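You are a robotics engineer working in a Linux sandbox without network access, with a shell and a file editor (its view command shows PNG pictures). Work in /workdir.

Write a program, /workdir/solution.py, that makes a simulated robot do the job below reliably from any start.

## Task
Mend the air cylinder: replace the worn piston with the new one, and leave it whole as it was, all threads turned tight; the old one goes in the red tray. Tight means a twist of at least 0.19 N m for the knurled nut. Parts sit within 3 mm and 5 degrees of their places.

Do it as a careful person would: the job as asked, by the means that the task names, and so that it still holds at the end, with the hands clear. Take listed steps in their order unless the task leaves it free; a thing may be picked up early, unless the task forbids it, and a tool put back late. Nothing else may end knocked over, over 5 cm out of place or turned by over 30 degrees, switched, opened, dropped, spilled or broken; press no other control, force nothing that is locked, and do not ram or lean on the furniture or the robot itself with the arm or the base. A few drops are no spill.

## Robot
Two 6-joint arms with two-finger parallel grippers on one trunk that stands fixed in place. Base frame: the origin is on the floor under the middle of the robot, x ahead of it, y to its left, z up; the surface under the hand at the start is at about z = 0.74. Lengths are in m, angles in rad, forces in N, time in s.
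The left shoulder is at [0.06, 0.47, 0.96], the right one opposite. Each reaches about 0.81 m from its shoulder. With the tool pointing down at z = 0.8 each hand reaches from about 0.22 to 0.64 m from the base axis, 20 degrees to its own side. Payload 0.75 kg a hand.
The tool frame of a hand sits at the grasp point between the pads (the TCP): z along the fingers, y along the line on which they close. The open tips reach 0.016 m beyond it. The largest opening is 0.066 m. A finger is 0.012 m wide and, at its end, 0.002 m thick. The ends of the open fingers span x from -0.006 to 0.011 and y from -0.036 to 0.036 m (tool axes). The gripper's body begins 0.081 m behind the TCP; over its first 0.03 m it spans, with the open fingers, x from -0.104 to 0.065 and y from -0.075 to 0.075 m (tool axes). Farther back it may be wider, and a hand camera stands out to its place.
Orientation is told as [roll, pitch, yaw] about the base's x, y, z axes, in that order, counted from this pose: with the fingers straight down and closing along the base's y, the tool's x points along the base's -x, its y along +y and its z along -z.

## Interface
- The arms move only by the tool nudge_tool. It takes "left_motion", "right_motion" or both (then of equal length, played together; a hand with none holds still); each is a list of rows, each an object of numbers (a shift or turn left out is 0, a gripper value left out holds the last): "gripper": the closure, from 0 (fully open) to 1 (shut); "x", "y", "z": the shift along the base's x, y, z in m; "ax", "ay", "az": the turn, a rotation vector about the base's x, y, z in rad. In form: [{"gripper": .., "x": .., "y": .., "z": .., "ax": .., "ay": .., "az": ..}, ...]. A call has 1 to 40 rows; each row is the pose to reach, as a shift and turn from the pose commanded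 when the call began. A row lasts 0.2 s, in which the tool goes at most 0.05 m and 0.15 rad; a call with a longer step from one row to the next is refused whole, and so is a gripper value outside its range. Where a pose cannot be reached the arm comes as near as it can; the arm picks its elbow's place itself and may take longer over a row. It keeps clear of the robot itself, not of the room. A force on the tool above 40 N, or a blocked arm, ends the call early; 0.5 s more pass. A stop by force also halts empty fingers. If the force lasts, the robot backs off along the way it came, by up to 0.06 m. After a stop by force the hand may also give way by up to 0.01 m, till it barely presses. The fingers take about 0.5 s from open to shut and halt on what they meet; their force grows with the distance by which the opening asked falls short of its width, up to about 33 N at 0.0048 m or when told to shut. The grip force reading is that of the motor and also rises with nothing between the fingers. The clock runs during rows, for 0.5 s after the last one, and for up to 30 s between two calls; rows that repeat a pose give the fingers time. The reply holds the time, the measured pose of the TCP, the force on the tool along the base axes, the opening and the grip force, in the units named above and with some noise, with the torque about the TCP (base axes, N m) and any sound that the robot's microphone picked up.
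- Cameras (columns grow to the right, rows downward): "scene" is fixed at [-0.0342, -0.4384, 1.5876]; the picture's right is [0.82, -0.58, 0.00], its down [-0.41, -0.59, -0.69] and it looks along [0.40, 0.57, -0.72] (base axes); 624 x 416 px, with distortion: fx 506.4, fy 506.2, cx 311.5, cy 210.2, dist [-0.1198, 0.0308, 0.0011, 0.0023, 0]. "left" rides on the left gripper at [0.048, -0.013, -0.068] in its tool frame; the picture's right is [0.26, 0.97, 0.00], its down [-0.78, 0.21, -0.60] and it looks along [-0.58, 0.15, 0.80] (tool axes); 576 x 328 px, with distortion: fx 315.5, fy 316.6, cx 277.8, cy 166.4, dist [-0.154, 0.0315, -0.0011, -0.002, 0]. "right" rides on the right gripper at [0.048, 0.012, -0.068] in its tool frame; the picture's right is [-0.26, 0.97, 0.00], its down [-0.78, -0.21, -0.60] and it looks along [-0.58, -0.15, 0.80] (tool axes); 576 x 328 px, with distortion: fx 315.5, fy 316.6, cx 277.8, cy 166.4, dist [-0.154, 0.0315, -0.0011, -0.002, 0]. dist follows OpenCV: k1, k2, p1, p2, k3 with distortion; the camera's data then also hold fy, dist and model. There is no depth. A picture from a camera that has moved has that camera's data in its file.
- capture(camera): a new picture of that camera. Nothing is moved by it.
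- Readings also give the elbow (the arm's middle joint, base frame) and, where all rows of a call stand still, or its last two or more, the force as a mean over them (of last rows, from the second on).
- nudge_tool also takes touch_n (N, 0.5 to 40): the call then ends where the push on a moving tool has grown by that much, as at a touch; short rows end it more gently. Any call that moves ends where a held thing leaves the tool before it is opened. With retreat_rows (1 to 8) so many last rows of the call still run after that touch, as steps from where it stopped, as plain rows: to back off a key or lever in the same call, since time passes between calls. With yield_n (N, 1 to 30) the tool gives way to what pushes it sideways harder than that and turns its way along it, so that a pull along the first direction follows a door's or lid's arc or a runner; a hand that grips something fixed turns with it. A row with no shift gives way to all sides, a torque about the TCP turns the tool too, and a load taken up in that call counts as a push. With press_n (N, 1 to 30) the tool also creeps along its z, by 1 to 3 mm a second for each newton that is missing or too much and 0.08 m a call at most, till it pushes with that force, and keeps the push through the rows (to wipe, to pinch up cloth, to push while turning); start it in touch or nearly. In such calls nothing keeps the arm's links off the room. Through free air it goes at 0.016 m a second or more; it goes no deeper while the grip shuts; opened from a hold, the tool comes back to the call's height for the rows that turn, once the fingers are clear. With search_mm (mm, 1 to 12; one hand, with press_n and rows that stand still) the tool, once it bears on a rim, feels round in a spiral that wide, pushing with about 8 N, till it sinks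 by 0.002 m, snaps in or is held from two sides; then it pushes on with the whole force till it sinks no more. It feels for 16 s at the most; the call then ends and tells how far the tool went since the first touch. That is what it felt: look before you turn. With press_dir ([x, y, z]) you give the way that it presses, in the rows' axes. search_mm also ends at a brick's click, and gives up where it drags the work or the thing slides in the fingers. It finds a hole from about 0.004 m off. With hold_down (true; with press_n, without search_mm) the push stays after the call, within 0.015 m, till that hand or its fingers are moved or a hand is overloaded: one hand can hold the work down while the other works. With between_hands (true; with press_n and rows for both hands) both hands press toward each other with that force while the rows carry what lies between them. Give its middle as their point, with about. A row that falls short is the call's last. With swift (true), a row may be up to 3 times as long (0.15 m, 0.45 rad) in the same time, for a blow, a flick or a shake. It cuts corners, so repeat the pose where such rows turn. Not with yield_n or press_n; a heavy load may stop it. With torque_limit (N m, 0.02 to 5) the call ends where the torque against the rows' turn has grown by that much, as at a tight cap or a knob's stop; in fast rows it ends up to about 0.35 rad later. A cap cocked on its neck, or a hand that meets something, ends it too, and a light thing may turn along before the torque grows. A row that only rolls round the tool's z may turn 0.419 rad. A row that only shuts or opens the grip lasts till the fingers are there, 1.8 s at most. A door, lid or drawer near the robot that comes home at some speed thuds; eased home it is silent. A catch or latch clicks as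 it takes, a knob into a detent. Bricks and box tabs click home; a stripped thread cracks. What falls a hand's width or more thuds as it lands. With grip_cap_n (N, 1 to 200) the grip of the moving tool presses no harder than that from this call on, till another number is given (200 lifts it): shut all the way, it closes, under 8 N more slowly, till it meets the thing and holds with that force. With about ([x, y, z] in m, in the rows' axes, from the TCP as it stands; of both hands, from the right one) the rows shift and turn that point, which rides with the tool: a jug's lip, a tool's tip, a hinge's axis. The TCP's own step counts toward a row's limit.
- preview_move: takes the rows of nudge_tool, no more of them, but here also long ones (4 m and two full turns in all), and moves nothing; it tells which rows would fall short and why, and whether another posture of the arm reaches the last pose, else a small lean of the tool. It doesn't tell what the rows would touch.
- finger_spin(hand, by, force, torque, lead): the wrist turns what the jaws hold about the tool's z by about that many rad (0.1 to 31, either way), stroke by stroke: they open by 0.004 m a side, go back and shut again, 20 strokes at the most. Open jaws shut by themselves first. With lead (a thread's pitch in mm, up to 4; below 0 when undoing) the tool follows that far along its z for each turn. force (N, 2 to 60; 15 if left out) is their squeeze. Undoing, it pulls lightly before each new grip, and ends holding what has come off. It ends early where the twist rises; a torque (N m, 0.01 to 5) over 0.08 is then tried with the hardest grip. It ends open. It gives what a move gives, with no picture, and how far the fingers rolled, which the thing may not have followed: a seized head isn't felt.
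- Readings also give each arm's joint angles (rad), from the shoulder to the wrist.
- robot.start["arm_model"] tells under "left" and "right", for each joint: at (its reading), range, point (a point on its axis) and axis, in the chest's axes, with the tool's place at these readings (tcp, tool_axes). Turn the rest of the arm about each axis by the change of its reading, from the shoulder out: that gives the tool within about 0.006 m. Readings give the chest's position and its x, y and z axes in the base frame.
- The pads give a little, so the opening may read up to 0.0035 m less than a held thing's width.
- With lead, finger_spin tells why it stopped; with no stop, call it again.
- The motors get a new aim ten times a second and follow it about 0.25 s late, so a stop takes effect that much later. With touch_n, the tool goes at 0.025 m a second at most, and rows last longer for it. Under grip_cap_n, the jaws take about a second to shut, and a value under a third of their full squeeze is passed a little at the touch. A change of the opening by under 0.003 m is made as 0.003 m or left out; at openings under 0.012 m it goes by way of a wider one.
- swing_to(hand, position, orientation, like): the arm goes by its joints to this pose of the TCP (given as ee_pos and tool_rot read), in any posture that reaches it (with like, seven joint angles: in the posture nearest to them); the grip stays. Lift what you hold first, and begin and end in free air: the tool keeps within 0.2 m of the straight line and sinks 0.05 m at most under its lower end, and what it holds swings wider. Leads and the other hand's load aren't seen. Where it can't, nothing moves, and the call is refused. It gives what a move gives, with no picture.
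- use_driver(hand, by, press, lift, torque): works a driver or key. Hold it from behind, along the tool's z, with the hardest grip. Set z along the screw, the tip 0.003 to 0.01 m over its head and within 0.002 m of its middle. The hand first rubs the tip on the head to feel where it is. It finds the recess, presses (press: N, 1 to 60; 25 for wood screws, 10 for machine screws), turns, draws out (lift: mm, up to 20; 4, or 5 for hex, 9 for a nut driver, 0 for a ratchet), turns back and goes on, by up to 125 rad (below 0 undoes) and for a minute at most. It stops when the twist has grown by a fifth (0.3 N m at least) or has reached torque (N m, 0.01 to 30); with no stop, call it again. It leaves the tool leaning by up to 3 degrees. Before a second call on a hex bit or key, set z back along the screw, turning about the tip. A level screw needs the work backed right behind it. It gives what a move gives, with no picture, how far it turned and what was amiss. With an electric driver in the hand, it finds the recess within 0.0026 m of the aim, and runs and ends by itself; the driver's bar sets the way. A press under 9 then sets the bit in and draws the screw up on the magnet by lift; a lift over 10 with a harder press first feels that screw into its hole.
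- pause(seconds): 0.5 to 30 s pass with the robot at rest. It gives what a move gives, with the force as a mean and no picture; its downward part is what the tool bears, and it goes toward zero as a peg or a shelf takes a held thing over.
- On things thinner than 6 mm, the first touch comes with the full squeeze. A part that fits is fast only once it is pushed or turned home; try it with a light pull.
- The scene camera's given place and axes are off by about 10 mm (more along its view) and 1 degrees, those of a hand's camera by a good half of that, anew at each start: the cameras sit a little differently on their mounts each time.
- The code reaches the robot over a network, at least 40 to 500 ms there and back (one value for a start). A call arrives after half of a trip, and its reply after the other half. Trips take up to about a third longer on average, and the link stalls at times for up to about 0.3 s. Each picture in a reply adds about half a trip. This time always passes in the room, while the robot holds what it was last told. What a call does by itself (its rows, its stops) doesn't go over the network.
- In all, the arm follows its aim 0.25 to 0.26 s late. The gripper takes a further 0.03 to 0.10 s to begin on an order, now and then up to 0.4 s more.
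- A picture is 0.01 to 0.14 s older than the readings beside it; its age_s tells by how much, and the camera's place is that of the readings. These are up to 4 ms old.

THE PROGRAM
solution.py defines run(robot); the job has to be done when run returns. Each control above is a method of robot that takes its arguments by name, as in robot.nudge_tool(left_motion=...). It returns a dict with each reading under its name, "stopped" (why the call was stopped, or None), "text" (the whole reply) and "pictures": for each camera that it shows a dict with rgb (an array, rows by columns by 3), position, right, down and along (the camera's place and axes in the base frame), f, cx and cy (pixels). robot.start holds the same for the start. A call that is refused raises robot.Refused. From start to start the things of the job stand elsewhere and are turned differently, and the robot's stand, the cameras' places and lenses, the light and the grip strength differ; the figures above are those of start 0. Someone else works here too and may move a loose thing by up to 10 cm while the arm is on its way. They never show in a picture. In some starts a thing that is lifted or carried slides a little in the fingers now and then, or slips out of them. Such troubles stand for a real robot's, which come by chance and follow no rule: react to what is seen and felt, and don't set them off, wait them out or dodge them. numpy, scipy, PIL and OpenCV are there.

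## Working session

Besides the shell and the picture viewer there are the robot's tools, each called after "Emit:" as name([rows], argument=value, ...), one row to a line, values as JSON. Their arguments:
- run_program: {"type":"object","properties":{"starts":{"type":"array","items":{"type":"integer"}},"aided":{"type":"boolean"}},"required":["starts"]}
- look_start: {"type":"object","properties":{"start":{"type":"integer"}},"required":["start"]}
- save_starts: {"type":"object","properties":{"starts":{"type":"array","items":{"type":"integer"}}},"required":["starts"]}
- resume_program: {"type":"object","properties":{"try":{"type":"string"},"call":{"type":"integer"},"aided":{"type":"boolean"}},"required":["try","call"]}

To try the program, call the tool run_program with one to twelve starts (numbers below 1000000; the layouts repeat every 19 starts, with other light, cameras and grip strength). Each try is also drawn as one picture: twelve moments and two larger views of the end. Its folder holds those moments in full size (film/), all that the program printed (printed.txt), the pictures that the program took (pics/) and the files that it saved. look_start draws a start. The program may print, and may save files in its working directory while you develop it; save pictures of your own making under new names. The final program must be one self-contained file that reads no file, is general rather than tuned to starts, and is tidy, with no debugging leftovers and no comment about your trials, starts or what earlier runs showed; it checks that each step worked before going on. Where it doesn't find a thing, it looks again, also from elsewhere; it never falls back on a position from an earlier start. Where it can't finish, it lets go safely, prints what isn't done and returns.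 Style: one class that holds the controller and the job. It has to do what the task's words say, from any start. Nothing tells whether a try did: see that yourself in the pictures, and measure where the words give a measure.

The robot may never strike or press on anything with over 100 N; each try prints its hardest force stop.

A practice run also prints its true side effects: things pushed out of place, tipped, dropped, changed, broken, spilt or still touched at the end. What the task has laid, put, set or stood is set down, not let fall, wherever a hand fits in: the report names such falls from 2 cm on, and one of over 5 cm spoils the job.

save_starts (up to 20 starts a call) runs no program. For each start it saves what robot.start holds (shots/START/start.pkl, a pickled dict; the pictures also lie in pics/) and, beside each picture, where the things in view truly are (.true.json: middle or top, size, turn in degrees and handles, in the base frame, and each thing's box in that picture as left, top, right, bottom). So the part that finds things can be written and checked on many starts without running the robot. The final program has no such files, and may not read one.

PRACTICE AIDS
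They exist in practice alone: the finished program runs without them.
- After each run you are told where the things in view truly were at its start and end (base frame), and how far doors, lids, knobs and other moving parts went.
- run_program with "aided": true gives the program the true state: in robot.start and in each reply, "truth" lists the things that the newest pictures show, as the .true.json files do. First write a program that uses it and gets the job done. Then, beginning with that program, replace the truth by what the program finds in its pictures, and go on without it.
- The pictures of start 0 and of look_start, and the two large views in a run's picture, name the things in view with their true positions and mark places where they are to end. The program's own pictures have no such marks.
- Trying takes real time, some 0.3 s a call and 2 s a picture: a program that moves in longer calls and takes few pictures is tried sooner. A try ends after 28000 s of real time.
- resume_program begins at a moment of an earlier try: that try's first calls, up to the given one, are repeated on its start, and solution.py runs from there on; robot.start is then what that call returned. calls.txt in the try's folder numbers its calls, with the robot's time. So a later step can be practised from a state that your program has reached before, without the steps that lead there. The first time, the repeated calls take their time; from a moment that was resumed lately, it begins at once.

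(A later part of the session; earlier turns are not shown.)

```bash
cd /workdir; cat src/b_vision.py
```

```text
# ---------------------------------------------------------------------------------- shapes

def prism(corners, low, high, edges=True):
    """An upright convex solid; its corners run anticlockwise."""
    corners = np.asarray(corners, float)
    sides = np.roll(corners, -1, 0) - corners
    out = sides[:, ::-1] * [1, -1] / np.linalg.norm(sides, axis=1)[:, None]
    shape = Record(planes=np.r_[np.c_[out, np.zeros(len(out))], [UP, -UP]],
                   reach=np.r_[(out * corners).sum(1), high, -low], round=None, edges=[])
    if edges:
        for a, side in zip(corners, sides):
            shape.edges += [segment(np.r_[a, z], np.r_[a + side, z]) for z in (low, high)]
    return shape


def plate(half_x, half_y, chamfer, low, high):
    x, y, c = half_x, half_y, chamfer
    return prism([[x, c - y], [x, y - c], [x - c, y], [c - x, y],
                  [-x, y - c], [-x, c - y], [c - x, -y], [x - c, -y]], low, high)


def segment(a, b, dark=0, step=0.003):
    """Points along an edge: place, direction and whether it is darker on its left."""
    count = max(1, int(norm(b - a) / step))
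    points = a + (np.arange(count)[:, None] + 0.5) / count * (b - a)
    return np.c_[points, np.tile(np.r_[(b - a) / norm(b - a), dark], (count, 1))]


def circle(centre, radius, z, dark=0):
    angles = np.linspace(0, 2 * np.pi, max(14, int(2 * np.pi * radius / 0.0027)), endpoint=False)
    cos, sin, one = np.cos(angles), np.sin(angles), np.ones(len(angles))
    return np.c_[centre[0] + radius * cos, centre[1] + radius * sin, z * one, -sin, cos, 0 * one, dark * one]


def ring(centre, radius, z, dark=0):
    """A round edge that hides nothing."""
    return Record(planes=None, round=None, edges=[circle(centre, radius, z, dark)])


def rod(centre, radius, low, high, dark=0, ends=(True, True)):
    """An upright round solid."""
    centre, angles = np.asarray(centre, float)[:2], np.arange(20) * np.pi / 10
    shape = prism(centre + radius * np.c_[np.cos(angles), np.sin(angles)], low, high, False)
    shape.round = Record(centre=centre, radius=radius, low=low, high=high, dark=dark, ends=ends)
    return shape


def round_edges(solid, eye):
    """The rims of a round solid and its two side lines as seen from the eye."""
    edges, view = [], eye[:2] - solid.centre
    if solid.ends[0]:
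        edges.append(circle(solid.centre, solid.radius, solid.low, solid.dark))
    if solid.ends[1]:
        rim = circle(solid.centre, solid.radius, solid.high, solid.dark)
        rim[(rim[:, :2] - solid.centre) @ view > solid.radius ** 2, 6] = 0
        edges.append(rim)
    if norm(view) > solid.radius:
        for side in (1, -1):
            angle = bearing(view) + side * np.arccos(solid.radius / norm(view))
            foot = solid.centre + solid.radius * heading(angle)[:2]
            ends = [np.r_[foot, solid.low], np.r_[foot, solid.high]][::side]
            edges.append(segment(*ends, dark=solid.dark))
    return edges


def hidden(points, eye, shapes):
    covered = np.zeros(len(points), bool)
    for shape in shapes:
        if shape.planes is not None:
            slope = (points - eye) @ shape.planes.T
            slope[np.abs(slope) < 1e-12] = 1e-12
            hit = (shape.reach - 0.0002 - shape.planes @ eye) / slope
            enter = np.where(slope < 0, hit, 0).max(1)
            covered |= np.where(slope > 0, hit, 1).min(1).clip(max=1) > enter.clip(min=0)
    return covered


def finger_edges(opening):
    """The straight edges of both fingertips in the tool frame."""
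    lines = [((0.0087, 0.0030, 0.0135), (0.0132, 0.0128, -0.0090), 0.0018),
             ((-0.0001, 0.0, 0.0161), (0.0066, 0.0, 0.0160), 0.0011),
             ((-0.0196, 0.0049, -0.0339), (-0.0022, 0.0001, 0.0148), 0.0026)]
    edges = []
    for side in (1, -1):
        for a, b, step in lines:
            ends = [(np.array(p) + [0, opening / 2, 0]) * [1, side, 1] for p in (a, b)]
            edges.append(segment(*ends[::-side], dark=1, step=step))
    return np.concatenate(edges)


# ---------------------------------------------------------------------------------- pictures

def make_view(picture):
    rgb = np.asarray(picture["rgb"], np.float32)
    axes = np.array([picture["right"], picture["down"], picture["along"]], float).T
    lens = np.array([[picture["f"], 0, picture["cx"]], [0, picture.get("fy", picture["f"]), picture["cy"]], [0, 0, 1]])
    return Record(image=cv2.GaussianBlur(rgb, (0, 0), 0.7), lens=lens,
                  dist=np.array(picture.get("dist", np.zeros(5)), float),
                  pose=frame(picture["position"], Rotation.from_matrix(axes).as_matrix()),
                  free=np.ones(rgb.shape[:2], np.uint8), size=np.array(rgb.shape[1::-1]), covers=[], maps=None)


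def project(view, points):
    """Pixels of points given in the camera's frame."""
    depth = np.maximum(points[..., 2], 1e-3)
    x, y = points[..., 0] / depth, points[..., 1] / depth
    r2 = np.minimum(x * x + y * y, 2.5)
    k1, k2, p1, p2, k3 = view.dist
    gain = 1 + r2 * (k1 + r2 * (k2 + r2 * k3))
    bent = np.stack([x * gain + 2 * p1 * x * y + p2 * (r2 + 2 * x * x),
                     y * gain + p1 * (r2 + 2 * y * y) + 2 * p2 * x * y], -1)
    return bent * np.diag(view.lens)[:2] + view.lens[:2, 2]


def rays(view, pixels):
    """Unit directions of pixels in the camera's frame."""
    flat = cv2.undistortPointsIter(np.asarray(pixels, float).reshape(-1, 1, 2), view.lens, view.dist,
                                   None, None, (3, 30, 1e-9)).reshape(-1, 2)
    lines = np.c_[flat, np.ones(len(flat))]
    return lines / np.linalg.norm(lines, axis=1)[:, None]


def sample(image, pixels, border=cv2.BORDER_REPLICATE):
    pixels = pixels.astype(np.float32)
    return cv2.remap(image, pixels[..., 0], pixels[..., 1], cv2.INTER_LINEAR, borderMode=border)


def add_fingers(view, mount, opening):
    """Note what the fingers hide: as solids, and as the pixels that they cover."""
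    solids = []
    for side in (1, -1):
        corners = (FINGER + [0, opening / 2, 0]) * [1, side, 1]
        planes = ConvexHull(corners).equations
        solids.append(Record(planes=planes[:, :3], reach=0.0012 * (side * planes[:, 1] > -0.9) - planes[:, 3]))
        pixels = project(view, apply(inverse(mount), corners))
        cv2.fillPoly(view.free, [cv2.convexHull(np.clip(pixels, -3000, 3000).round().astype(np.int32))], 0)
    view.free = cv2.erode(view.free, np.ones((7, 7), np.uint8))
    view.covers = [(solids, inverse(mount))]


def in_view(view, pixels):
    return ((pixels > 3) & (pixels < view.size - 4)).all(-1)


def edge_pixels(view, pose, edges):
    """Pixels and normals of edge points; pose leads from the thing's frame to the camera's."""
    pixels = project(view, apply(pose, edges[:, :3]))
    along = project(view, apply(pose, edges[:, :3] + 1e-4 * edges[:, 3:6])) - pixels
    return pixels, along[:, ::-1] * [-1, 1] / (np.linalg.norm(along, axis=1)[:, None] + 1e-9)


def visible_edges(view, shapes, pose, others=()):
    """The edge points of a thing that neither it nor the others, as (shapes, pose), hide."""
    eye = inverse(pose)[:3, 3]
    edges = np.concatenate([edge for shape in shapes
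                            for edge in (round_edges(shape.round, eye) if shape.round else shape.edges)])
    edges = edges[in_view(view, project(view, apply(pose, edges[:, :3])))]
    edges = edges[~hidden(edges[:, :3], eye, shapes)]
    for other, other_pose in [*others, *view.covers]:
        back = inverse(other_pose)
        edges = edges[~hidden(apply(back @ pose, edges[:, :3]), back[:3, 3], other)]
    return edges


def nearest_edges(view, pixels, normals, dark, window):
    """For each pixel, the distance along its normal to the picture's edge and that edge's strength."""
    steps = np.arange(-window - 1, window + 1.01, 0.5)
    line = pixels[:, None] + steps[None, :, None] * normals[:, None]
    aside = (normals[:, ::-1] * [1, -1])[:, None]
    profile = sum(sample(view.image, line + k * aside) for k in (-1, 0, 1)) / 3
    change, steps = profile[:, 2:] - profile[:, :-2], steps[1:-1]
    slope = np.where(dark[:, None] * change.sum(2) < 0, 0.0, np.sqrt((change ** 2).mean(2)))
    inner = slope[:, 1:-1]
    merit = ((inner >= slope[:, 2:]) & (inner > slope[:, :-2])) * np.sqrt(inner) * np.exp(-(steps[1:-1] / window) ** 2)
    row, best = np.arange(len(pixels)), merit.argmax(1) + 1
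    a, b, c = slope[row, best - 1], slope[row, best], slope[row, best + 1]
    distance = steps[best] + np.clip(0.25 * (a - c) / np.minimum(a - 2 * b + c, -1e-6), -0.5, 0.5)
    return distance, np.where(merit.max(1) > 0, b, 0.0)


def no_fit(pose):
    return Record(pose=pose, score=0.0, count=0, information=np.zeros((6, 6)))


def fit_edges(view, edges_at, pose, spread, windows=(5, 3, 2, 2), prior=None):
    """Refine a pose (thing to camera) so that the thing's edges meet the picture's.

    spread is the covariance, or the six deviations, of the prior pose in the thing's own frame.
    """
    spread = np.asarray(spread, float)
    belief = np.linalg.inv(spread) if spread.ndim == 2 else np.diag(spread ** -2.0)
    prior = pose if prior is None else prior
    result = no_fit(pose)
    for window in windows:
        edges = edges_at(result.pose)
        if len(edges) < 12:
            return no_fit(pose)
        pixels, normals = edge_pixels(view, result.pose, edges)
        distance, strength = nearest_edges(view, pixels, normals, edges[:, 6], window)
        moved = [project(view, apply(result.pose @ offset(1e-5 * unit), edges[:, :3])) for unit in np.eye(6)]
        jacobian = np.stack([((m - pixels) * normals).sum(1) / 1e-5 for m in moved], 1)
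        so_far, step = offset_of(inverse(prior) @ result.pose), np.zeros(6)
        for _ in range(5):
            miss = distance - jacobian @ step
            weight = (strength > 2) * strength / (strength + 8) / (1 + (4 * miss / window) ** 2) * (2 / window) ** 2
            information = jacobian.T @ (jacobian * weight[:, None])
            step = np.linalg.solve(information + belief, jacobian.T @ (weight * distance) - belief @ so_far)
        met = (np.abs(distance - jacobian @ step) < 1) & (strength > 2.5)
        result = Record(pose=result.pose @ offset(step), score=float(met.mean()), count=int(met.sum()),
                        information=information)
    return result


def edge_maps(image, blur):
    """For 16 directions, how clearly each pixel lies on an edge across it: any edge, and one that brightens."""
    smooth = cv2.GaussianBlur(image, (0, 0), blur)
    gx, gy = (cv2.Sobel(smooth, -1, *order) * blur / 8 for order in ((1, 0), (0, 1)))
    xx, xy, yy = (gx * gx).mean(2), (gx * gy).mean(2), (gy * gy).mean(2)
    power, light_x, light_y = xx + yy + 1e-6, gx.sum(2), gy.sum(2)
    clear = np.sqrt(power) / (np.sqrt(power) + 5)
    maps = []
    for angle in np.arange(16) * np.pi / 8:
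        c, s = float(np.cos(angle)), float(np.sin(angle))
        across = ((c * c * xx + 2 * c * s * xy + s * s * yy) / power) ** 3 * clear
        maps.append((across, across * (c * light_x + s * light_y > 0)))
    return np.array(maps, np.float32)


def direction_index(normals):
    return np.round(np.arctan2(normals[:, 1], normals[:, 0]) / (np.pi / 8)).astype(int) % 16


def peaks(score, count, radius):
    """The best places (column, row) in a score map, kept apart by the radius."""
    score, found = score.copy(), []
    for _ in range(count):
        row, column = np.unravel_index(score.argmax(), score.shape)
        found.append((float(score[row, column]), np.array([column, row])))
        cv2.circle(score, (int(column), int(row)), int(radius), -1e3, -1)
    return found


def slide_edges(view, edges_at, poses, reach, count=3, up=None):
    """Slide each pose across the picture by up to reach pixels; the best results, best first.

    With up, the poses glide in the planes across that direction; without, they swing round the camera.
    """
    if view.maps is None:
        view.maps = edge_maps(view.image, 1.5) - 0.15
        view.maps[:, :, view.free == 0] = 0
    maps, found = np.pad(view.maps, ((0, 0), (0, 0), (reach, reach), (reach, reach))), []
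    for pose in poses:
        edges = edges_at(pose)
        if len(edges) < 12:
            continue
        pixels, normals = edge_pixels(view, pose, edges)
        total = sum(maps[k, int(dark), y:y + 2 * reach + 1:2, x:x + 2 * reach + 1:2]
                    for (x, y), k, dark in zip(pixels.round().astype(int), direction_index(normals), edges[:, 6]))
        for score, spot in peaks(total / np.sqrt(len(edges)), count, 4):
            a, b = rays(view, [pixels.mean(0), pixels.mean(0) + 2 * spot - reach])
            if up is None:
                found.append((score, frame(axes=turn(np.cross(a, b))) @ pose))
            elif max(a @ up, b @ up) < -0.15:
                depth = apply(pose, edges[:, :3].mean(0)) @ up
                found.append((score, shifted(pose, depth * (b / (b @ up) - a / (a @ up)))))
    return [pose for _, pose in sorted(found, key=lambda item: -item[0])[:count]]


def merit(fit):
    return fit.score * np.sqrt(fit.count)


def fit_standing(view, shapes, poses, reach, spread, others=(), taken=()):
    """The best fit of a thing near these world poses but clear of the taken points; place is its world pose."""
    back = inverse(view.pose)
    covers = [(other, back @ pose) for other, pose in others]

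    def edges_at(pose):
        return visible_edges(view, shapes, pose, covers)

    guesses = [back @ pose for pose in poses]
    if reach:
        guesses = slide_edges(view, edges_at, guesses, reach, 4 + 3 * len(taken), back[:3, 2])
        guesses = [guess for guess in guesses
                   if all(norm(((view.pose @ guess)[:3, 3] - point)[:2]) > 0.018 for point in taken)][:4]
    fit = max([no_fit(back)] + [fit_edges(view, edges_at, guess, spread) for guess in guesses], key=merit)
    fit.place = view.pose @ fit.pose
    return fit


def scan_places(view, height, middle, radius):
    """Points at this height within the radius of the middle, spread evenly over the picture."""
    pixels = np.stack(np.meshgrid(*(np.arange(20, size, 40) for size in view.size)), -1).reshape(-1, 2)
    lines, eye = rays(view, pixels) @ view.pose[:3, :3].T, view.pose[:3, 3]
    lines = lines[lines[:, 2] < -0.2]
    points = eye + lines * (height - eye[2]) / lines[:, 2:]
    return points[np.linalg.norm(points[:, :2] - middle[:2], axis=1) < radius]


def top_view(view, height):
    """The picture's colours on the level grid at this height; black where it does not show the grid."""
    points = apply(inverse(view.pose), GRID + height * UP)
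    pixels = project(view, points)
    colours = sample(view.image * view.free[..., None], pixels, cv2.BORDER_CONSTANT)
    return colours * (points[..., 2] > 0.6 * np.linalg.norm(points, axis=-1))[..., None]


def is_red(colours):
    return (colours[..., 0] > 1.9 * colours[..., 1:].max(-1)) & (colours[..., 0] > 50)


def is_bench(colours, middle):
    """Which cells have the colour that prevails on the bench round the middle."""
    tint = np.log(colours[..., :2] + 4) - np.log(colours[..., 1:] + 4)
    light = colours.mean(-1)
    warm = (tint.min(-1) > 0.05) & (light > 45) & ~is_red(colours)
    near = warm & (np.linalg.norm(GRID[..., :2] - middle[:2], axis=-1) < 0.3)
    if near.sum() < 200:
        return np.zeros(light.shape, bool)
    alike = np.abs(tint - np.median(tint[near], 0)).max(-1) < 0.16
    return cv2.medianBlur((warm & alike & (light > 0.55 * np.median(light[near]))).astype(np.uint8), 5) > 0


def fit_tray(views, middle, before=None):
    """The tray's pose from where the views show red or bench, or None if they leave it in doubt."""
    evidence = np.zeros(GRID.shape[:2], np.float32)
    for view in views:
        foot, rim = top_view(view, TABLE + TRAY_FLOOR), top_view(view, TABLE + TRAY_SIZE[2])
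        evidence += 1.0 * (is_red(foot) & is_red(rim)) - (is_bench(foot, middle) | is_bench(rim, middle))
    cells = np.stack(np.meshgrid(*[np.arange(-22, 23) * CELL] * 2, 0.0, indexing="ij"), -1)[:, :, 0]
    yaws = np.arange(0, np.pi, np.pi / 30)
    masks = [(np.abs(cells @ turn(yaw * UP))[..., :2] < TRAY_SIZE[:2] / 2 - 0.004).all(-1) for yaw in yaws]
    scores = np.array([cv2.filter2D(evidence.clip(-1, 1), -1, np.float32(mask / mask.sum()), borderType=cv2.BORDER_CONSTANT)
                       for mask in masks])
    score = scores.max(0)
    places = GRID[score > score.max() - 0.03]
    if score.max() < 0.15:
        return None
    if before is not None and np.linalg.norm(places[:, :2] - before[:2, 3], axis=1).min() < 0.01:
        return before
    if score.max() < 0.45 or np.ptp(places, axis=0).max() > 0.03:
        return None
    return frame(places.mean(0) + TABLE * UP, turn(yaws[scores.max((1, 2)).argmax()] * UP))
```

```bash
cd /workdir; cat src/d_ctrl.py
```

```text
class CylinderRepair:
    """Controls both arms and does the job."""

    def __init__(self, robot):
        self.robot = robot
        self.reading = robot.start
        self.arms = {hand: self.make_arm(hand) for hand in HANDS}
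        self.nuts = [self.make_part("nut", NUT, stud) for stud in STUDS]
        self.head = self.make_part("head", HEAD, (0, 0, 0))
        self.worn = self.make_part("worn piston", PISTON, (0, 0, BORE_FLOOR))
        self.new = self.make_part("new piston", PISTON, (0, 0, BORE_FLOOR))
        self.parts = self.nuts + [self.head, self.worn, self.new]
        self.cylinder = self.tray = None
        self.reserved = []
        self.bench = np.zeros(GRID.shape[:2], bool)
        self.corrections = {camera: np.eye(4) for camera in HANDS + ("scene",)}

    @staticmethod
    def make_part(name, kind, seat):
        return Record(name=name, seat=frame(seat), pose=None, seated=kind is not PISTON, **kind)

    # ------------------------------------------------------------------------------ arm state

    def make_arm(self, hand):
        model, chest = self.robot.start["arm_model"][hand], np.array(self.robot.start["chest position"])
        axes = np.array(model["axis"])[JOINTS]
        arm = Record(axes=axes / np.linalg.norm(axes, axis=1)[:, None], points=np.array(model["point"])[JOINTS] + chest,
                     zero=np.array(model["at"])[JOINTS], limits=np.array(model["range"])[JOINTS].T,
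                     tool=frame(model["tcp"] + chest, Rotation.from_matrix(np.array(model["tool_axes"]).T).as_matrix()),
                     errors=np.zeros(15), covariance=None, sightings=[], mount=None, belief=None,
                     sag=SAG.copy(), strength=STRENGTH, part=None, grip=None, load=0.0, parked=False)
        arm.angles = self.read_angles(arm, hand)
        arm.command = arm.angles
        return arm

    def read_pose(self, hand):
        axes = Rotation.from_euler("xyz", self.reading[hand + "_tool_rot"]).as_matrix() @ TOOL_DOWN
        return frame(self.reading[hand + "_ee_pos"], axes)

    def read_angles(self, arm, hand):
        """Joint angles refined by the tool's pose, which reads more finely."""
        angles, pose = np.array(self.reading[hand + "_joint angles"])[JOINTS], self.read_pose(hand)
        now, jacobian = forward(arm, angles)
        weighted = jacobian.T * np.array([1e-4] * 3 + [1e-3] * 3) ** -2.0
        return angles + np.linalg.solve(weighted @ jacobian + np.eye(6) * 1e-3 ** -2, weighted @ pose_error(pose, now))

    def call(self, name, **arguments):
        try:
            reply = getattr(self.robot, name)(**arguments)
        except self.robot.Refused as refusal:
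            raise RuntimeError("the robot refused a call: %s" % refusal) from refusal
        if "left_ee_pos" in reply:
            self.reading = reply
            for hand, arm in self.arms.items():
                arm.angles = self.read_angles(arm, hand)
                if arm.part:
                    arm.part.pose = self.true_pose(hand) @ arm.grip
        return reply

    def true_pose(self, hand, angles=None, errors=None):
        """Where the tool truly is: the readings, corrected by the joints' and the base's errors."""
        arm = self.arms[hand]
        errors = arm.errors if errors is None else errors
        return shifted(forward(arm, (arm.angles if angles is None else angles) + errors[:6])[0], errors[6:9])

    def solve(self, hand, goal, near=None):
        """The joint readings at which the tool truly has this pose; without near, with the wrist unwound."""
        arm = self.arms[hand]
        near = np.r_[arm.angles[:5], 0.0] if near is None else near
        angles, error = backward(arm, shifted(goal, -arm.errors[6:9]), near + arm.errors[:6])
        if error > 1e-4:
            raise RuntimeError("a pose is out of the %s arm's reach" % hand)
        return angles - arm.errors[:6]

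    def opening(self, hand):
        return self.reading[hand + "_opening"]

    def shoulder(self, hand):
        return self.arms[hand].points[1] + self.arms[hand].errors[6:9]

    def outward(self, hand, point):
        """The bearing of a point from the arm's shoulder."""
        return bearing(point - self.shoulder(hand))

    def stretch(self, hand, pose):
        return norm(apply(pose, (0, 0, -WRIST)) - self.shoulder(hand))

    def moment(self, hand, pose, load):
        wrist, tip = apply(pose, [(0, 0, -WRIST), (0, 0, 0)]) - self.arms[hand].points[1]
        return shoulder_moment(norm(wrist[:2]), wrist[2], norm(tip[:2]), load)

    def least_lean(self, hand, point, load=0.0):
        """How far the fingers must lean outward to lift a load at a point; below zero where there is some to spare."""
        away, leans = point - self.shoulder(hand), np.arange(-0.2, 1.0, 0.005)
        out, up = norm(away[:2]) - WRIST * np.sin(leans), away[2] + WRIST * np.cos(leans)
        excess = np.maximum(np.hypot(out, up) - STRETCH, shoulder_moment(out, up, norm(away[:2]), load) - self.arms[hand].strength)
        return float(leans[excess < 0].min(initial=1.0 + max(excess[-1], 0)))

    def reachable(self, hand, pose, about=None):
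        """The pose, leant outward about a point as far as the arm's reach requires."""
        about = pose[:3, 3] if about is None else about
        axis = np.cross(heading(self.outward(hand, about)), UP)
        for lean in np.arange(0, 1.2, 0.004):
            leant = turned_about(pose, about, lean * axis)
            if self.stretch(hand, leant) < STRETCH + 0.001:
                return leant
        raise RuntimeError("a place is out of the %s arm's reach" % hand)

    # ------------------------------------------------------------------------------ motion

    def send(self, hand, commands, opening=None, **options):
        """Play joint commands as rows of tool poses, after a row for a new opening; tells whether all ran."""
        arm = self.arms[hand]
        origin, rows, last = forward(arm, arm.command)[0], [], np.zeros(3)
        if opening is not None:
            rows.append({"gripper": float(np.clip(1 - opening / FULL_OPENING, 0, 1))})
        for command in commands:
            step = pose_error(forward(arm, command)[0], origin)
            other = step[3:] * (1 - 2 * np.pi / max(norm(step[3:]), 1e-9))
            last = step[3:] = min(step[3:].copy(), other, key=lambda vector: norm(vector - last))
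            rows.append(dict(zip(("x", "y", "z", "ax", "ay", "az"), step.tolist())))
        arm.parked = False
        stopped = self.call("nudge_tool", **{hand + "_motion": rows}, **options)["stopped"]
        if stopped:
            self.anchor(hand)
        elif commands:
            arm.command = commands[-1]
        if arm.part and not self.holds(hand, arm.part):
            name, arm.part, arm.load = arm.part.name, None, 0.0
            raise RuntimeError("the %s slipped out of the fingers" % name)
        return not stopped

    def holds(self, hand, part):
        return 0.6 * part.width < self.opening(hand) < part.width + 0.005

    def holding_command(self, hand, angles):
        """The command under which the arm rests at these angles with its load."""
        arm = self.arms[hand]
        pose, jacobian = forward(arm, angles)
        return angles + arm.sag + SAG_BY_MOMENT * self.moment(hand, pose, 0.0) + jacobian[2] * arm.load / STIFFNESS

    def anchor(self, hand):
        """Give the arm an absolute aim where it stands, so that its commanded pose is known exactly."""
        arm = self.arms[hand]
        arm.command = self.holding_command(hand, arm.angles)
        pose = forward(arm, arm.command)[0]
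        with suppress(RuntimeError):
            self.call("swing_to", hand=hand, position=pose[:3, 3].tolist(), like=np.insert(arm.command, 2, 0.0).tolist(),
                      orientation=Rotation.from_matrix(pose[:3, :3] @ TOOL_DOWN).as_euler("xyz").tolist())

    def follow(self, hand, poses, opening=None, learn=False):
        """Lead the tool through these true poses, one row each, pushing the joints through their friction."""
        arm = self.arms[hand]
        angles, commands = arm.angles, []
        lead = arm.command - self.holding_command(hand, angles)
        for pose in poses:
            following = self.solve(hand, pose, angles)
            friction = FRICTION + FRICTION_BY_MOMENT * self.moment(hand, pose, arm.load)
            lead = np.clip(np.clip(lead, -friction, friction) + (following - angles) * friction / 0.0015, -friction, friction)
            angles = following
            commands.append(self.holding_command(hand, angles) + lead)
        commands += [commands[-1], commands[-1], commands[-1] - 0.8 * lead]
        for first in range(0, len(commands), 39):
            if not self.send(hand, commands[first:first + 39], None if first else opening):
                if arm.load:
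                    arm.strength = min(arm.strength, max(self.moment(hand, self.read_pose(hand), arm.load) - 0.06, 1.0))
                raise RuntimeError("the %s arm was held up" % hand)
        if learn and not arm.load:
            arm.sag += 0.1 * np.clip(angles - arm.angles, -0.01, 0.01)

    def move(self, hand, *goals, speed=0.12, **options):
        """Go straight from goal to goal, easing in and out."""
        starts = (self.true_pose(hand),) + goals
        self.follow(hand, [pose for a, b in zip(starts, goals) for pose in eased(a, b, speed)], **options)

    def rise(self, hand, height, speed=0.08):
        self.move(hand, self.reachable(hand, raised(self.true_pose(hand), height)), speed=speed)

    def roll(self, hand, angle, step=0.4, rise=0.0, **options):
        """Turn the wrist's last joint to this angle, the rest of the arm only rising."""
        arm = self.arms[hand]
        goal = np.r_[backward(arm, raised(forward(arm, arm.command)[0], rise), arm.command)[0][:5], angle]
        count = int(abs(angle - arm.command[5]) / step) + 1
        return self.send(hand, list(np.linspace(arm.command, goal, count + 1)[1:]), **options)

    def set_opening(self, hand, opening):
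        self.send(hand, [], opening)

    def travel(self, hand, goal, opening=None):
        """Go to a pose, passing above all that stands on the bench, once the other arm is out of the way."""
        for other in HANDS:
            if other != hand and self.cylinder is not None:
                self.park(other)
        self.cross(hand, goal, opening)

    def cross(self, hand, goal, opening=None):
        arm, start = self.arms[hand], self.true_pose(hand)
        hang = start[2, 3] - arm.part.pose[2, 3] - arm.part.foot if arm.part else TIP
        height = max([TABLE + HEAD_TOP + STUD_TOP] + [top for _, _, top in self.posts(arm.part)]) + 0.018 + hang
        winding, way = self.solve(hand, goal)[5], [goal]
        unwind = abs(winding - arm.angles[5]) > 1.2
        if apart(start, goal) > 0.03 or unwind:
            if start[2, 3] < height - 0.005:
                self.rise(hand, height - start[2, 3], 0.12)
            if goal[2, 3] < height - 0.005:
                way.insert(0, self.reachable(hand, raised(goal, height - goal[2, 3])))
            self.anchor(hand)
        if unwind:
            self.roll(hand, winding)
        self.move(hand, *way, speed=0.15, opening=opening, learn=True)

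    def park(self, hand):
        """Take a hand to its own side, from where its camera overlooks the work."""
        arm = self.arms[hand]
        if not arm.parked:
            side = np.sign(self.shoulder(hand)[1])
            self.cross(hand, tool_pose(self.shoulder(hand) + (0.24, -0.03 * side, 0.1), -0.9 * side, 0.5), FULL_OPENING)
            arm.parked = True

    # ------------------------------------------------------------------------------ calibration

    def calibrate_camera(self, hand):
        """Find the camera's place on the hand from the open fingers in its picture."""
        arm, view = self.arms[hand], make_view(self.call("capture", camera=hand)["pictures"][hand])
        nominal, fingers = inverse(view.pose) @ self.read_pose(hand), finger_edges(self.opening(hand))

        def edges_at(pose):
            return fingers[in_view(view, project(view, apply(pose, fingers[:, :3])))]

        guesses = slide_edges(view, edges_at, [raised(nominal, z) for z in np.arange(-0.024, 0.025, 0.003)], 60, 4)
        fit = max((fit_edges(view, edges_at, guess, [0.01] * 3 + [0.008] * 3, (10, 7, 5, 3, 2, 2), nominal)
                   for guess in guesses), key=lambda fit: fit.score)
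        arm.mount = inverse(fit.pose)
        arm.belief = np.diag(np.array([0.05, 0.004, 0.004, 0.06, 0.06, 0.04, 0.02, 0.02, 0.005] + [0.01] * 6) ** -2.0)
        arm.belief[9:, 9:] += fit.information
        arm.covariance = np.linalg.inv(arm.belief)
        return fit.score > 0.75

    def camera_pose(self, hand, angles=None, errors=None):
        arm = self.arms[hand]
        errors = arm.errors if errors is None else errors
        return self.true_pose(hand, angles, errors) @ offset(errors[9:]) @ arm.mount

    def mount(self, hand):
        return offset(self.arms[hand].errors[9:]) @ self.arms[hand].mount

    def look(self, camera):
        """A new picture; for a hand, with the camera's true pose and the fingers noted."""
        view = make_view(self.call("capture", camera=camera)["pictures"][camera])
        view.camera = camera
        if camera in HANDS:
            view.pose, view.angles = self.camera_pose(camera), self.arms[camera].angles
            add_fingers(view, self.mount(camera), self.opening(camera))
        return view

    def overview(self):
        """Pictures from the scene camera and from the parked hands."""
        views = [self.look(camera) for camera in ["scene"] + [hand for hand in HANDS if self.arms[hand].parked]]
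        for view in views:
            view.pose = self.corrections[view.camera] @ view.pose
        return views

    def sensitivity(self, hand, angles):
        """How the cylinder seems displaced, in its own frame, for each of the arm's errors."""
        errors = self.arms[hand].errors
        base = inverse(self.cylinder) @ self.camera_pose(hand, angles)
        return np.stack([offset_of(base @ inverse(self.camera_pose(hand, angles, errors + 1e-5 * unit)) @ self.cylinder)
                         for unit in np.eye(len(errors))], 1) / 1e-5

    def recalibrate(self, hand):
        """Fit the arm's errors to all its sightings of the cylinder."""
        arm = self.arms[hand]
        for _ in range(2 if len(arm.sightings) < 4 else 1):
            total, pull = arm.belief.copy(), -arm.belief @ arm.errors
            for seen in arm.sightings:
                miss = offset_of(inverse(self.cylinder) @ self.camera_pose(hand, seen.angles) @ seen.pose)
                if len(arm.sightings) < 5:
                    seen.jacobian = self.sensitivity(hand, seen.angles)
                total += seen.jacobian.T @ seen.weight @ seen.jacobian
                pull += seen.jacobian.T @ seen.weight @ miss
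            arm.covariance = np.linalg.inv(total)
            arm.errors = arm.errors + arm.covariance @ pull

    def cylinder_shapes(self):
        shapes = BODY + (COVER if self.head.seated else MOUTH)
        for nut, stud in zip(self.nuts, STUDS):
            shapes += nut_shapes(stud) if nut.seated else [rod(stud, 0.004, 0.0, STUD_TOP - 0.0004, ends=(False, True))]
        return shapes

    def loose_shapes(self, but=None):
        return [(part.shapes, part.pose) for part in self.parts if part.pose is not None and not part.seated and part is not but]

    def sight_cylinder(self, view, search=False):
        """Fit the cylinder in a hand's picture and improve that arm's calibration by it."""
        hand, arm, shapes = view.camera, self.arms[view.camera], self.cylinder_shapes()
        expected = inverse(view.pose) @ self.cylinder
        jacobian = self.sensitivity(hand, view.angles)
        noise = np.diag(np.array([0.0003] * 3 + [0.0012] * 3) ** 2)
        spread = 4 * jacobian @ arm.covariance @ jacobian.T + 25 * noise
        covers = [(other, inverse(view.pose) @ pose) for other, pose in self.loose_shapes()]

        def edges_at(pose):
            return visible_edges(view, shapes, pose, covers)

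        def best(guesses, windows=(10, 8, 6, 4, 3, 2, 2)):
            fits = [fit_edges(view, edges_at, guess, spread, windows, expected) for guess in guesses]
            return max(fits + [no_fit(expected)], key=merit)

        if search:
            trials = [shifted(expected @ frame(axes=turn(yaw * UP)), expected[:3, 3] * scale)
                      for yaw in (-0.07, 0, 0.07) for scale in (-0.06, 0, 0.06)]
            rough = best(slide_edges(view, edges_at, trials, 80)).pose
            fit = best([rough] + [rough @ frame(axes=turn(0.09 * heading(k * np.pi / 3))) for k in range(6)])
        else:
            fit = best([expected], (5, 3, 2, 2))
        if fit.score < (0.68 if search else 0.55) or fit.count < 60:
            return False
        weight = fit.information @ np.linalg.inv(np.eye(6) + noise @ fit.information)
        arm.sightings.append(Record(angles=view.angles, pose=fit.pose, weight=weight, jacobian=jacobian))
        self.recalibrate(hand)
        view.pose = self.camera_pose(hand, view.angles)
        return True

    def view_pose(self, hand, point, distance, swing=0.0, lean=0.0):
        """A tool pose from which the camera sees the point clear of the fingers."""
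        out = self.outward(hand, point)
        pose = turned_about(tool_pose(point, out + swing), point, lean * np.cross(heading(out), UP))
        pose = pose @ frame((0.3 * distance + 0.012, 0, -distance))
        return self.reachable(hand, raised(pose, 0.01), point) @ frame((0, 0, 0.01))

    def calibrate_arm(self, hand):
        """Look at the cylinder from several sides; tells whether it was there."""
        arm = self.arms[hand]
        for distance, swing, lean in ((0.14, 0, 0.1), (0.12, 0.9, 0), (0.13, 0, 0.3), (0.12, -0.9, 0), (0.17, 0.4, 0.2), (0.17, -0.4, 0)):
            if len(arm.sightings) < 4:
                self.travel(hand, self.view_pose(hand, self.cylinder[:3, 3], distance, swing, lean))
                view = self.look(hand)
                if self.sight_cylinder(view, search=True) and len(arm.sightings) > 2:
                    self.note_bench(view)
        return len(arm.sightings) > 2
```

```bash
cd /workdir; sed -n 1,330p src/e_job.py
```

```text
    # ------------------------------------------------------------------------------ finding things

    def note_bench(self, view):
        self.bench |= is_bench(top_view(view, TABLE), self.cylinder[:3, 3])

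    def sweep(self, middle, radius):
        """Pictures of the bench round a point: from above it, from afar, then from all round."""
        for step in [np.zeros(3)] + [radius * heading(angle) for angle in np.arange(6) * np.pi / 3]:
            point = np.r_[np.clip((middle + step)[0], 0.28, 0.56), np.clip((middle + step)[1], -0.35, 0.35), TABLE]
            hand = min(HANDS, key=lambda hand: norm(point - self.shoulder(hand)))
            if any(arm.part for arm in self.arms.values()):
                break
            self.travel(hand, self.view_pose(hand, point, 0.28), FULL_OPENING)
            yield self.look(hand)
            if not step.any():
                yield from self.overview()

    def find_cylinder(self):
        """Find the cylinder in an overview, and confirm it from close by with both hands."""
        middle = (self.shoulder("left") + self.shoulder("right")) / 2 + (0.36, 0, 0)
        for view in chain(self.overview(), self.sweep(middle, 0.17)):
            places = scan_places(view, TABLE + HEAD_TOP, middle, 0.35)
            for yaws in ((0,), np.arange(1, 12) * np.pi / 12):
                poses = [frame(place, turn(yaw * UP)) for place in places for yaw in yaws]
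                fit = fit_standing(view, self.cylinder_shapes(), poses, 22, [0.01, 0.01, 0.015, 0.03, 0.03, 0.1])
                if fit.score > 0.6 and fit.count > 300:
                    self.cylinder = frame(np.r_[fit.place[:2, 3], TABLE + HEAD_TOP], turn(bearing(fit.place[:3, 0]) * UP))
                    for part in self.nuts + [self.head, self.worn]:
                        part.pose = self.cylinder @ part.seat
                    if all(self.calibrate_arm(hand) for hand in HANDS):
                        return
                    for arm in self.arms.values():
                        arm.sightings, arm.errors, arm.covariance = [], np.zeros(15), np.linalg.inv(arm.belief)
                    break
        raise RuntimeError("the cylinder is not to be found")

    def scan(self, view, part, taken=()):
        """The pose of a part that stands on the bench somewhere in a view, or None."""
        middle, radius = (self.cylinder, 0.45) if part.pose is None else (part.pose, 0.25)
        poses = [frame(place - part.foot * UP, turn((bearing(middle[:3, 0]) + yaw) * UP))
                 for place in scan_places(view, TABLE, middle[:3, 3], radius) for yaw in part.yaws]
        fit = fit_standing(view, part.shapes, poses, 22, [0.01, 0.01, 0.003, 0.01, 0.01, 0.1],
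                           self.covers(part), [*taken, *self.twins(part)])
        return fit.place if fit.score > 0.68 else None

    def covers(self, part):
        return [(self.cylinder_shapes(), self.cylinder)] + self.loose_shapes(part)

    def twins(self, part):
        return [other.pose[:3, 3] for other in self.parts if other.shapes is part.shapes and other is not part and other.pose is not None]

    def fit_near(self, view, part):
        """The pose of a part near its last known place, on the cylinder or on the bench, or None."""
        covers, heights, fits = self.covers(part), [TABLE - part.foot], []
        if apart(part.pose, self.cylinder) < 0.09:
            poses = [raised(self.cylinder @ part.seat, height) for height in part.stops]
            fits.append(fit_standing(view, part.shapes, poses, 0, [0.0007, 0.0007, 0.003, 0.015, 0.015, 0.02], covers))
            fits[0].score += 0.08
            heights.append(self.cylinder[2, 3] + part.ledge)
        poses = [frame(np.r_[part.pose[:2, 3], height], turn((bearing(part.pose[:3, 0]) + yaw) * UP))
                 for height in heights for yaw in part.yaws[:3]]
        fits.append(fit_standing(view, part.shapes, poses, 40, [0.004, 0.004, 0.002, 0.01, 0.01, 0.1], covers, self.twins(part)))
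        fit = max(fits, key=lambda fit: fit.score * (fit.count > 25))
        return fit.place if fit.score > 0.6 and fit.count > 25 else None

    def locate(self, part, plan):
        """Bring a hand above a part and fix the part's pose; returns the plan made for it there."""
        part.seated, wrong = False, []
        views = self.sweep(part.pose[:3, 3], 0.12)
        for _ in range(12):
            trip = plan(part)
            grasp = self.grasp_pose(trip.hand, part, min(trip.lean, MAX_LEAN))
            back = part.contact * (0.2 + np.sin(tilt_of(grasp))) * heading(yaw_of(grasp))
            self.travel(trip.hand, self.reachable(trip.hand, shifted(grasp, 0.05 * UP - back)), part.span + 0.004)
            view = self.look(trip.hand)
            if apart(part.pose, self.cylinder) < 0.09:
                self.sight_cylinder(view)
            pose = self.fit_near(view, part)
            if pose is not None and norm(pose[:3, 3] - part.pose[:3, 3]) < 0.012:
                part.pose = pose
                return trip
            if pose is None:
                wrong.append(part.pose[:3, 3])
                pose = next((pose for view in chain([view], views) if (pose := self.scan(view, part, wrong[1:])) is not None), None)
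            if pose is None:
                break
            part.pose = pose
        raise RuntimeError("the %s is not to be found" % part.name)

    def find_tray(self, views):
        """Fix the tray's pose from these views, or from more if they leave it in doubt."""
        middle = (self.cylinder if self.tray is None else self.tray)[:3, 3]
        for more in chain([[]], ([view] for view in self.sweep(middle, 0.2))):
            views = views + more
            pose = fit_tray(views, middle, self.tray)
            if pose is not None:
                self.tray = pose
                return
        raise RuntimeError("the red tray is not to be found")

    # ------------------------------------------------------------------------------ planning

    def posts(self, but=None, reserved=()):
        """The room that things take, as upright posts: (centre, radius, top)."""
        things = [(part.pose, part.posts) for part in self.parts if part is not but]
        things += [(self.cylinder, BODY_POSTS), *reserved]
        if self.tray is not None:
            things += [(self.tray @ frame(corner), TRAY_POSTS) for corner in STUDS]
        return [(pose[:2, 3], radius, pose[2, 3] + top) for pose, posts in things if pose is not None for radius, top in posts]

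    def clearance(self, pose, part):
        """The least gap between the hand, opened for this part, and the other things."""
        points = apply(pose, hand_points(part.span))
        return min(np.maximum(np.linalg.norm(points[:, :2] - centre, axis=1) - radius, points[:, 2] - top).min()
                   for centre, radius, top in self.posts(part))

    def height_on_seat(self, part, pose=None):
        """How far above its seat a part is, or infinity if it is not on that seat's axis."""
        seat, pose = self.cylinder @ part.seat, part.pose if pose is None else pose
        height = pose[2, 3] - seat[2, 3]
        return height if apart(pose, seat) < 0.003 and height > -0.005 else np.inf

    def home(self, part):
        """Where a part is to end."""
        return raised(self.tray, TRAY_FLOOR) if part is self.worn else self.cylinder @ part.seat

    def lean_at(self, hand, part, pose, lifting):
        """The least lean with which an arm takes a part from this pose, or only lowers it there."""
        lift, sway = 0.03, 0.0
        if self.height_on_seat(part, pose) < np.inf:
            pose, lift, sway, lifting = self.cylinder @ part.seat, part.draw, part.sway, True
        point = pose[:3, 3] + (part.tips + TIP) * UP
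        return max(self.least_lean(hand, point + lift * UP) + sway, self.least_lean(hand, point, part.weight * lifting), 0.0)

    def trip(self, part, start, end):
        """The arm and the lean that serve best to take a part from one pose to another."""
        trips = []
        for hand, arm in self.arms.items():
            lean = max(self.lean_at(hand, part, start, True), self.lean_at(hand, part, end, False))
            over_rod = max(heading(self.outward(hand, self.cylinder[:3, 3])) @ apply(frame(axes=self.cylinder[:3, :3]), part.seat[:3, 3]), 0)
            cost = lean * (1 + 30 * over_rod) + 0.1 * norm(start[:3, 3] - self.shoulder(hand)) + 0.015 * arm.parked
            trips.append(Record(hand=hand, lean=lean, cost=cost, place=end, home=False))
        return min(trips, key=lambda trip: trip.cost)

    def trip_to_look(self, part):
        return self.trip(part, part.pose, part.pose)

    def trip_aside(self, part):
        """The trip to that free place which makes both it and the later trip home easiest."""
        options = []
        for place in self.free_places(part, self.cylinder)[::2]:
            there, onward = self.trip(part, part.pose, place), self.trip(part, place, self.home(part))
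            there.cost += onward.cost + 2 * max(onward.lean - MAX_LEAN, 0) + 0.3 * apart(place, self.cylinder)
            there.onward = onward.lean
            options.append(there)
        if not options:
            raise RuntimeError("there is no free place for the %s" % part.name)
        return min(options, key=lambda trip: trip.cost)

    def trip_home(self, part):
        """The trip home or, where that takes too much lean, to a place from which it takes less."""
        direct = self.trip(part, part.pose, self.home(part))
        direct.home = True
        if direct.lean > MAX_LEAN:
            with suppress(RuntimeError):
                aside = self.trip_aside(part)
                if aside.onward < direct.lean - 0.1:
                    return aside
        return direct

    def grasp_pose(self, hand, part, lean):
        """The tool's pose for gripping a part, turned so that the hand is clear of other things."""
        contact, out = apply(part.pose, part.contact * UP), self.outward(hand, part.pose[:3, 3])
        depth = TIP - (part.contact - part.tips - FINGER[1, 0] * np.sin(lean)) / np.cos(lean)
        if part is self.head:
            yaws = [self.outward(hand, self.cylinder[:3, 3]) + bearing(part.pose[:3, 0]) - bearing(self.cylinder[:3, 0])]
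        else:
            yaws = [out] if self.height_on_seat(part) < np.inf else out + SWINGS[np.abs(SWINGS) * lean < 0.25]
        poses = [self.reachable(hand, tool_pose(contact, yaw, lean) @ frame((0, 0, -depth)), contact) for yaw in yaws]
        return max(poses, key=lambda pose: min(self.clearance(pose, part), 0.012) - 1e-3 * tilt_of(pose) * (tilt_of(pose) > lean + 0.01))

    def carrying(self, hand, target, yaw=None):
        """The tool's pose that puts the held part at the target; a round part may be turned to suit the yaw."""
        arm = self.arms[hand]
        pose = target @ inverse(arm.grip)
        if arm.part is not self.head:
            yaw = self.outward(hand, target[:3, 3]) if yaw is None else yaw
            pose = turned_about(pose, target[:3, 3], (yaw - yaw_of(pose)) * UP)
        return self.reachable(hand, pose, apply(target, arm.part.foot * UP))

    def free_places(self, part, near):
        """Poses in which the part would stand on bare bench, clear of all else, the nearest to a pose first."""
        radius = part.posts[0][0]
        room = cv2.distanceTransform(self.bench.astype(np.uint8), cv2.DIST_L2, 5) * CELL
        free = (room > max(0.9 * radius, 0.03)) & (GRID[..., 0] > 0.26 + radius / 2) & (GRID[..., 0] < self.cylinder[0, 3] + 0.1)
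        free &= np.abs(GRID[..., 1] - self.cylinder[1, 3]) < 0.35
        for centre, size, _ in self.posts(part, [(pose, posts) for pose, posts in self.reserved if posts is not part.posts]):
            free &= np.linalg.norm(GRID[..., :2] - centre, axis=-1) > size + max(radius + 0.01, 0.036)
        cells = GRID[::2, ::2][free[::2, ::2]] + (TABLE - part.foot) * UP
        return [frame(cell, self.cylinder[:3, :3]) for cell in cells[np.linalg.norm(cells - near[:3, 3], axis=1).argsort()]]

    # ------------------------------------------------------------------------------ handling

    def pick(self, hand, part, lean):
        """Grip a located part and lift it free."""
        arm, fitted = self.arms[hand], self.height_on_seat(part) < np.inf
        if fitted and part.name == "nut":
            self.unscrew(hand, part)
        else:
            grasp = self.grasp_pose(hand, part, lean)
            self.move(hand, self.reachable(hand, raised(grasp, 0.03)), grasp, speed=0.06, opening=part.span, learn=True)
            self.set_opening(hand, 0.0)
        if not self.holds(hand, part):
            raise RuntimeError("the fingers missed the %s" % part.name)
        grip = inverse(self.true_pose(hand)) @ part.pose
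        arm.part, arm.load = part, part.weight
        arm.grip = shifted(grip, (0, -apply(grip, part.contact * UP)[1], 0))
        pose = self.true_pose(hand)
        nearer = max(self.moment(hand, pose, arm.load) - arm.strength - 0.02, 0) / 2
        if nearer and not fitted:
            self.move(hand, shifted(pose, -nearer * heading(self.outward(hand, pose[:3, 3]))), speed=0.03)
        self.rise(hand, part.draw - self.height_on_seat(part) if fitted and part.weight else 0.03, 0.04)
        self.measure_grip(hand)

    def measure_grip(self, hand):
        """See how the held part now lies in the fingers; returns the picture."""
        arm, view = self.arms[hand], self.look(hand)
        part, back = arm.part, inverse(self.mount(hand))
        contact = apply(arm.grip, part.contact * UP)
        spread = spread_about(inverse(arm.grip) @ frame(contact), [0.003, 0.0008, 0.003, 0.02, part.swing, 0.02])

        def edges_at(pose):
            return visible_edges(view, part.shapes, pose)

        guesses = [back @ turned_about(arm.grip, contact, (0, step * part.swing, 0)) for step in (0, -1, 1, -2, 2, -3, 3)]
        fits = [fit_edges(view, edges_at, guess, spread, (6, 4, 3, 2, 2)) for guess in guesses]
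        if max(fit.score for fit in fits) < 0.75:
            guesses = [back @ shifted(turned_about(arm.grip, contact, (0, step * part.swing, 0)), slide * UP)
                       for step in range(-5, 6) for slide in (-0.004, 0, 0.004, 0.008)]
            fits += [fit_edges(view, edges_at, guess, spread) for guess in slide_edges(view, edges_at, guesses, 24, 6)]
        fit = max(fits, key=merit)
        if fit.score > 0.45:
            arm.grip = inverse(back) @ fit.pose
            part.pose = self.true_pose(hand) @ arm.grip
        return view

    def release(self, hand):
        """Hand the part's weight over, open the fingers and draw them off."""
        arm = self.arms[hand]
        part, arm.load = arm.part, 0.0
        if part.weight:
            self.move(hand, self.true_pose(hand))
        arm.part = None
        self.set_opening(hand, part.span)
        self.rise(hand, 0.05)

    def set_down(self, hand, target, yaw=None):
        self.travel(hand, self.carrying(hand, raised(target, 0.035), yaw))
        self.measure_grip(hand)
        self.move(hand, self.carrying(hand, raised(target, -0.002), yaw), speed=0.03)
        self.release(hand)

    def put_aside(self, hand, near):
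        """Stand the held part on the free place nearest to a pose that the hand gets to."""
        arm, best = self.arms[hand], (np.inf, None, None)
        for target in self.free_places(arm.part, near):
            distance = apart(target, near)
            if distance > best[0]:
                break
            for swing in SWINGS[:5]:
                yaw = self.outward(hand, target[:3, 3]) + swing
                with suppress(RuntimeError):
                    pose = self.carrying(hand, target, yaw)
                    tilt = tilt_of(pose @ arm.grip)
                    cost = distance + tilt + 0.02 * abs(swing)
                    if tilt < 0.25 and cost < best[0] and self.clearance(pose, arm.part) > 0.008:
                        best = (cost, target, yaw)
        if best[1] is None:
            raise RuntimeError("there is no free place for the %s" % arm.part.name)
        self.set_down(hand, *best[1:])

    def let_go(self, hand):
        """Lower the held part onto whatever is under it, and release it."""
        arm = self.arms[hand]
        with suppress(RuntimeError):
            drop = arm.part.pose[2, 3] + arm.part.foot - TABLE
            for _ in range(int(drop / 0.008) + 2):
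                goal = raised(self.true_pose(hand), -0.008)
                self.move(hand, goal, speed=0.04)
                if self.true_pose(hand)[2, 3] > goal[2, 3] + 0.006:
                    break
        if arm.part:
            self.release(hand)

    def recover(self):
        """After a mishap, stand whatever the hands still hold on the bench and draw them off."""
        for hand, arm in self.arms.items():
            if arm.part:
                with suppress(RuntimeError):
                    over = self.cylinder[2, 3] + arm.part.seat[2, 3] + arm.part.draw - arm.part.pose[2, 3]
                    self.rise(hand, max(over, 0.01) if apart(arm.part.pose, self.cylinder) < 0.09 else 0.02, 0.04)
                    self.measure_grip(hand)
                    self.put_aside(hand, arm.part.pose)
            with suppress(RuntimeError):
                if arm.part:
                    self.let_go(hand)
                elif not arm.parked:
                    self.anchor(hand)
                    self.set_opening(hand, max(self.opening(hand) + 0.008, STROKE_OPENING))
                    self.rise(hand, 0.05)

    def persist(self, attempt, aim):
        """Repeat an attempt, recovering from mishaps, till it tells that it has succeeded."""
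        trouble = "it did not work to " + aim
        for _ in range(TRIES):
            try:
                if attempt():
                    return
            except RuntimeError as mishap:
                trouble = mishap
                self.recover()
        raise RuntimeError(trouble)

    def bring(self, part, plan, arrived, put_home=None):
        """Take a part to where it belongs, as often as it takes for it to be seen there."""
        def attempt():
            if arrived():
                self.locate(part, self.trip_to_look)
                return arrived()
```

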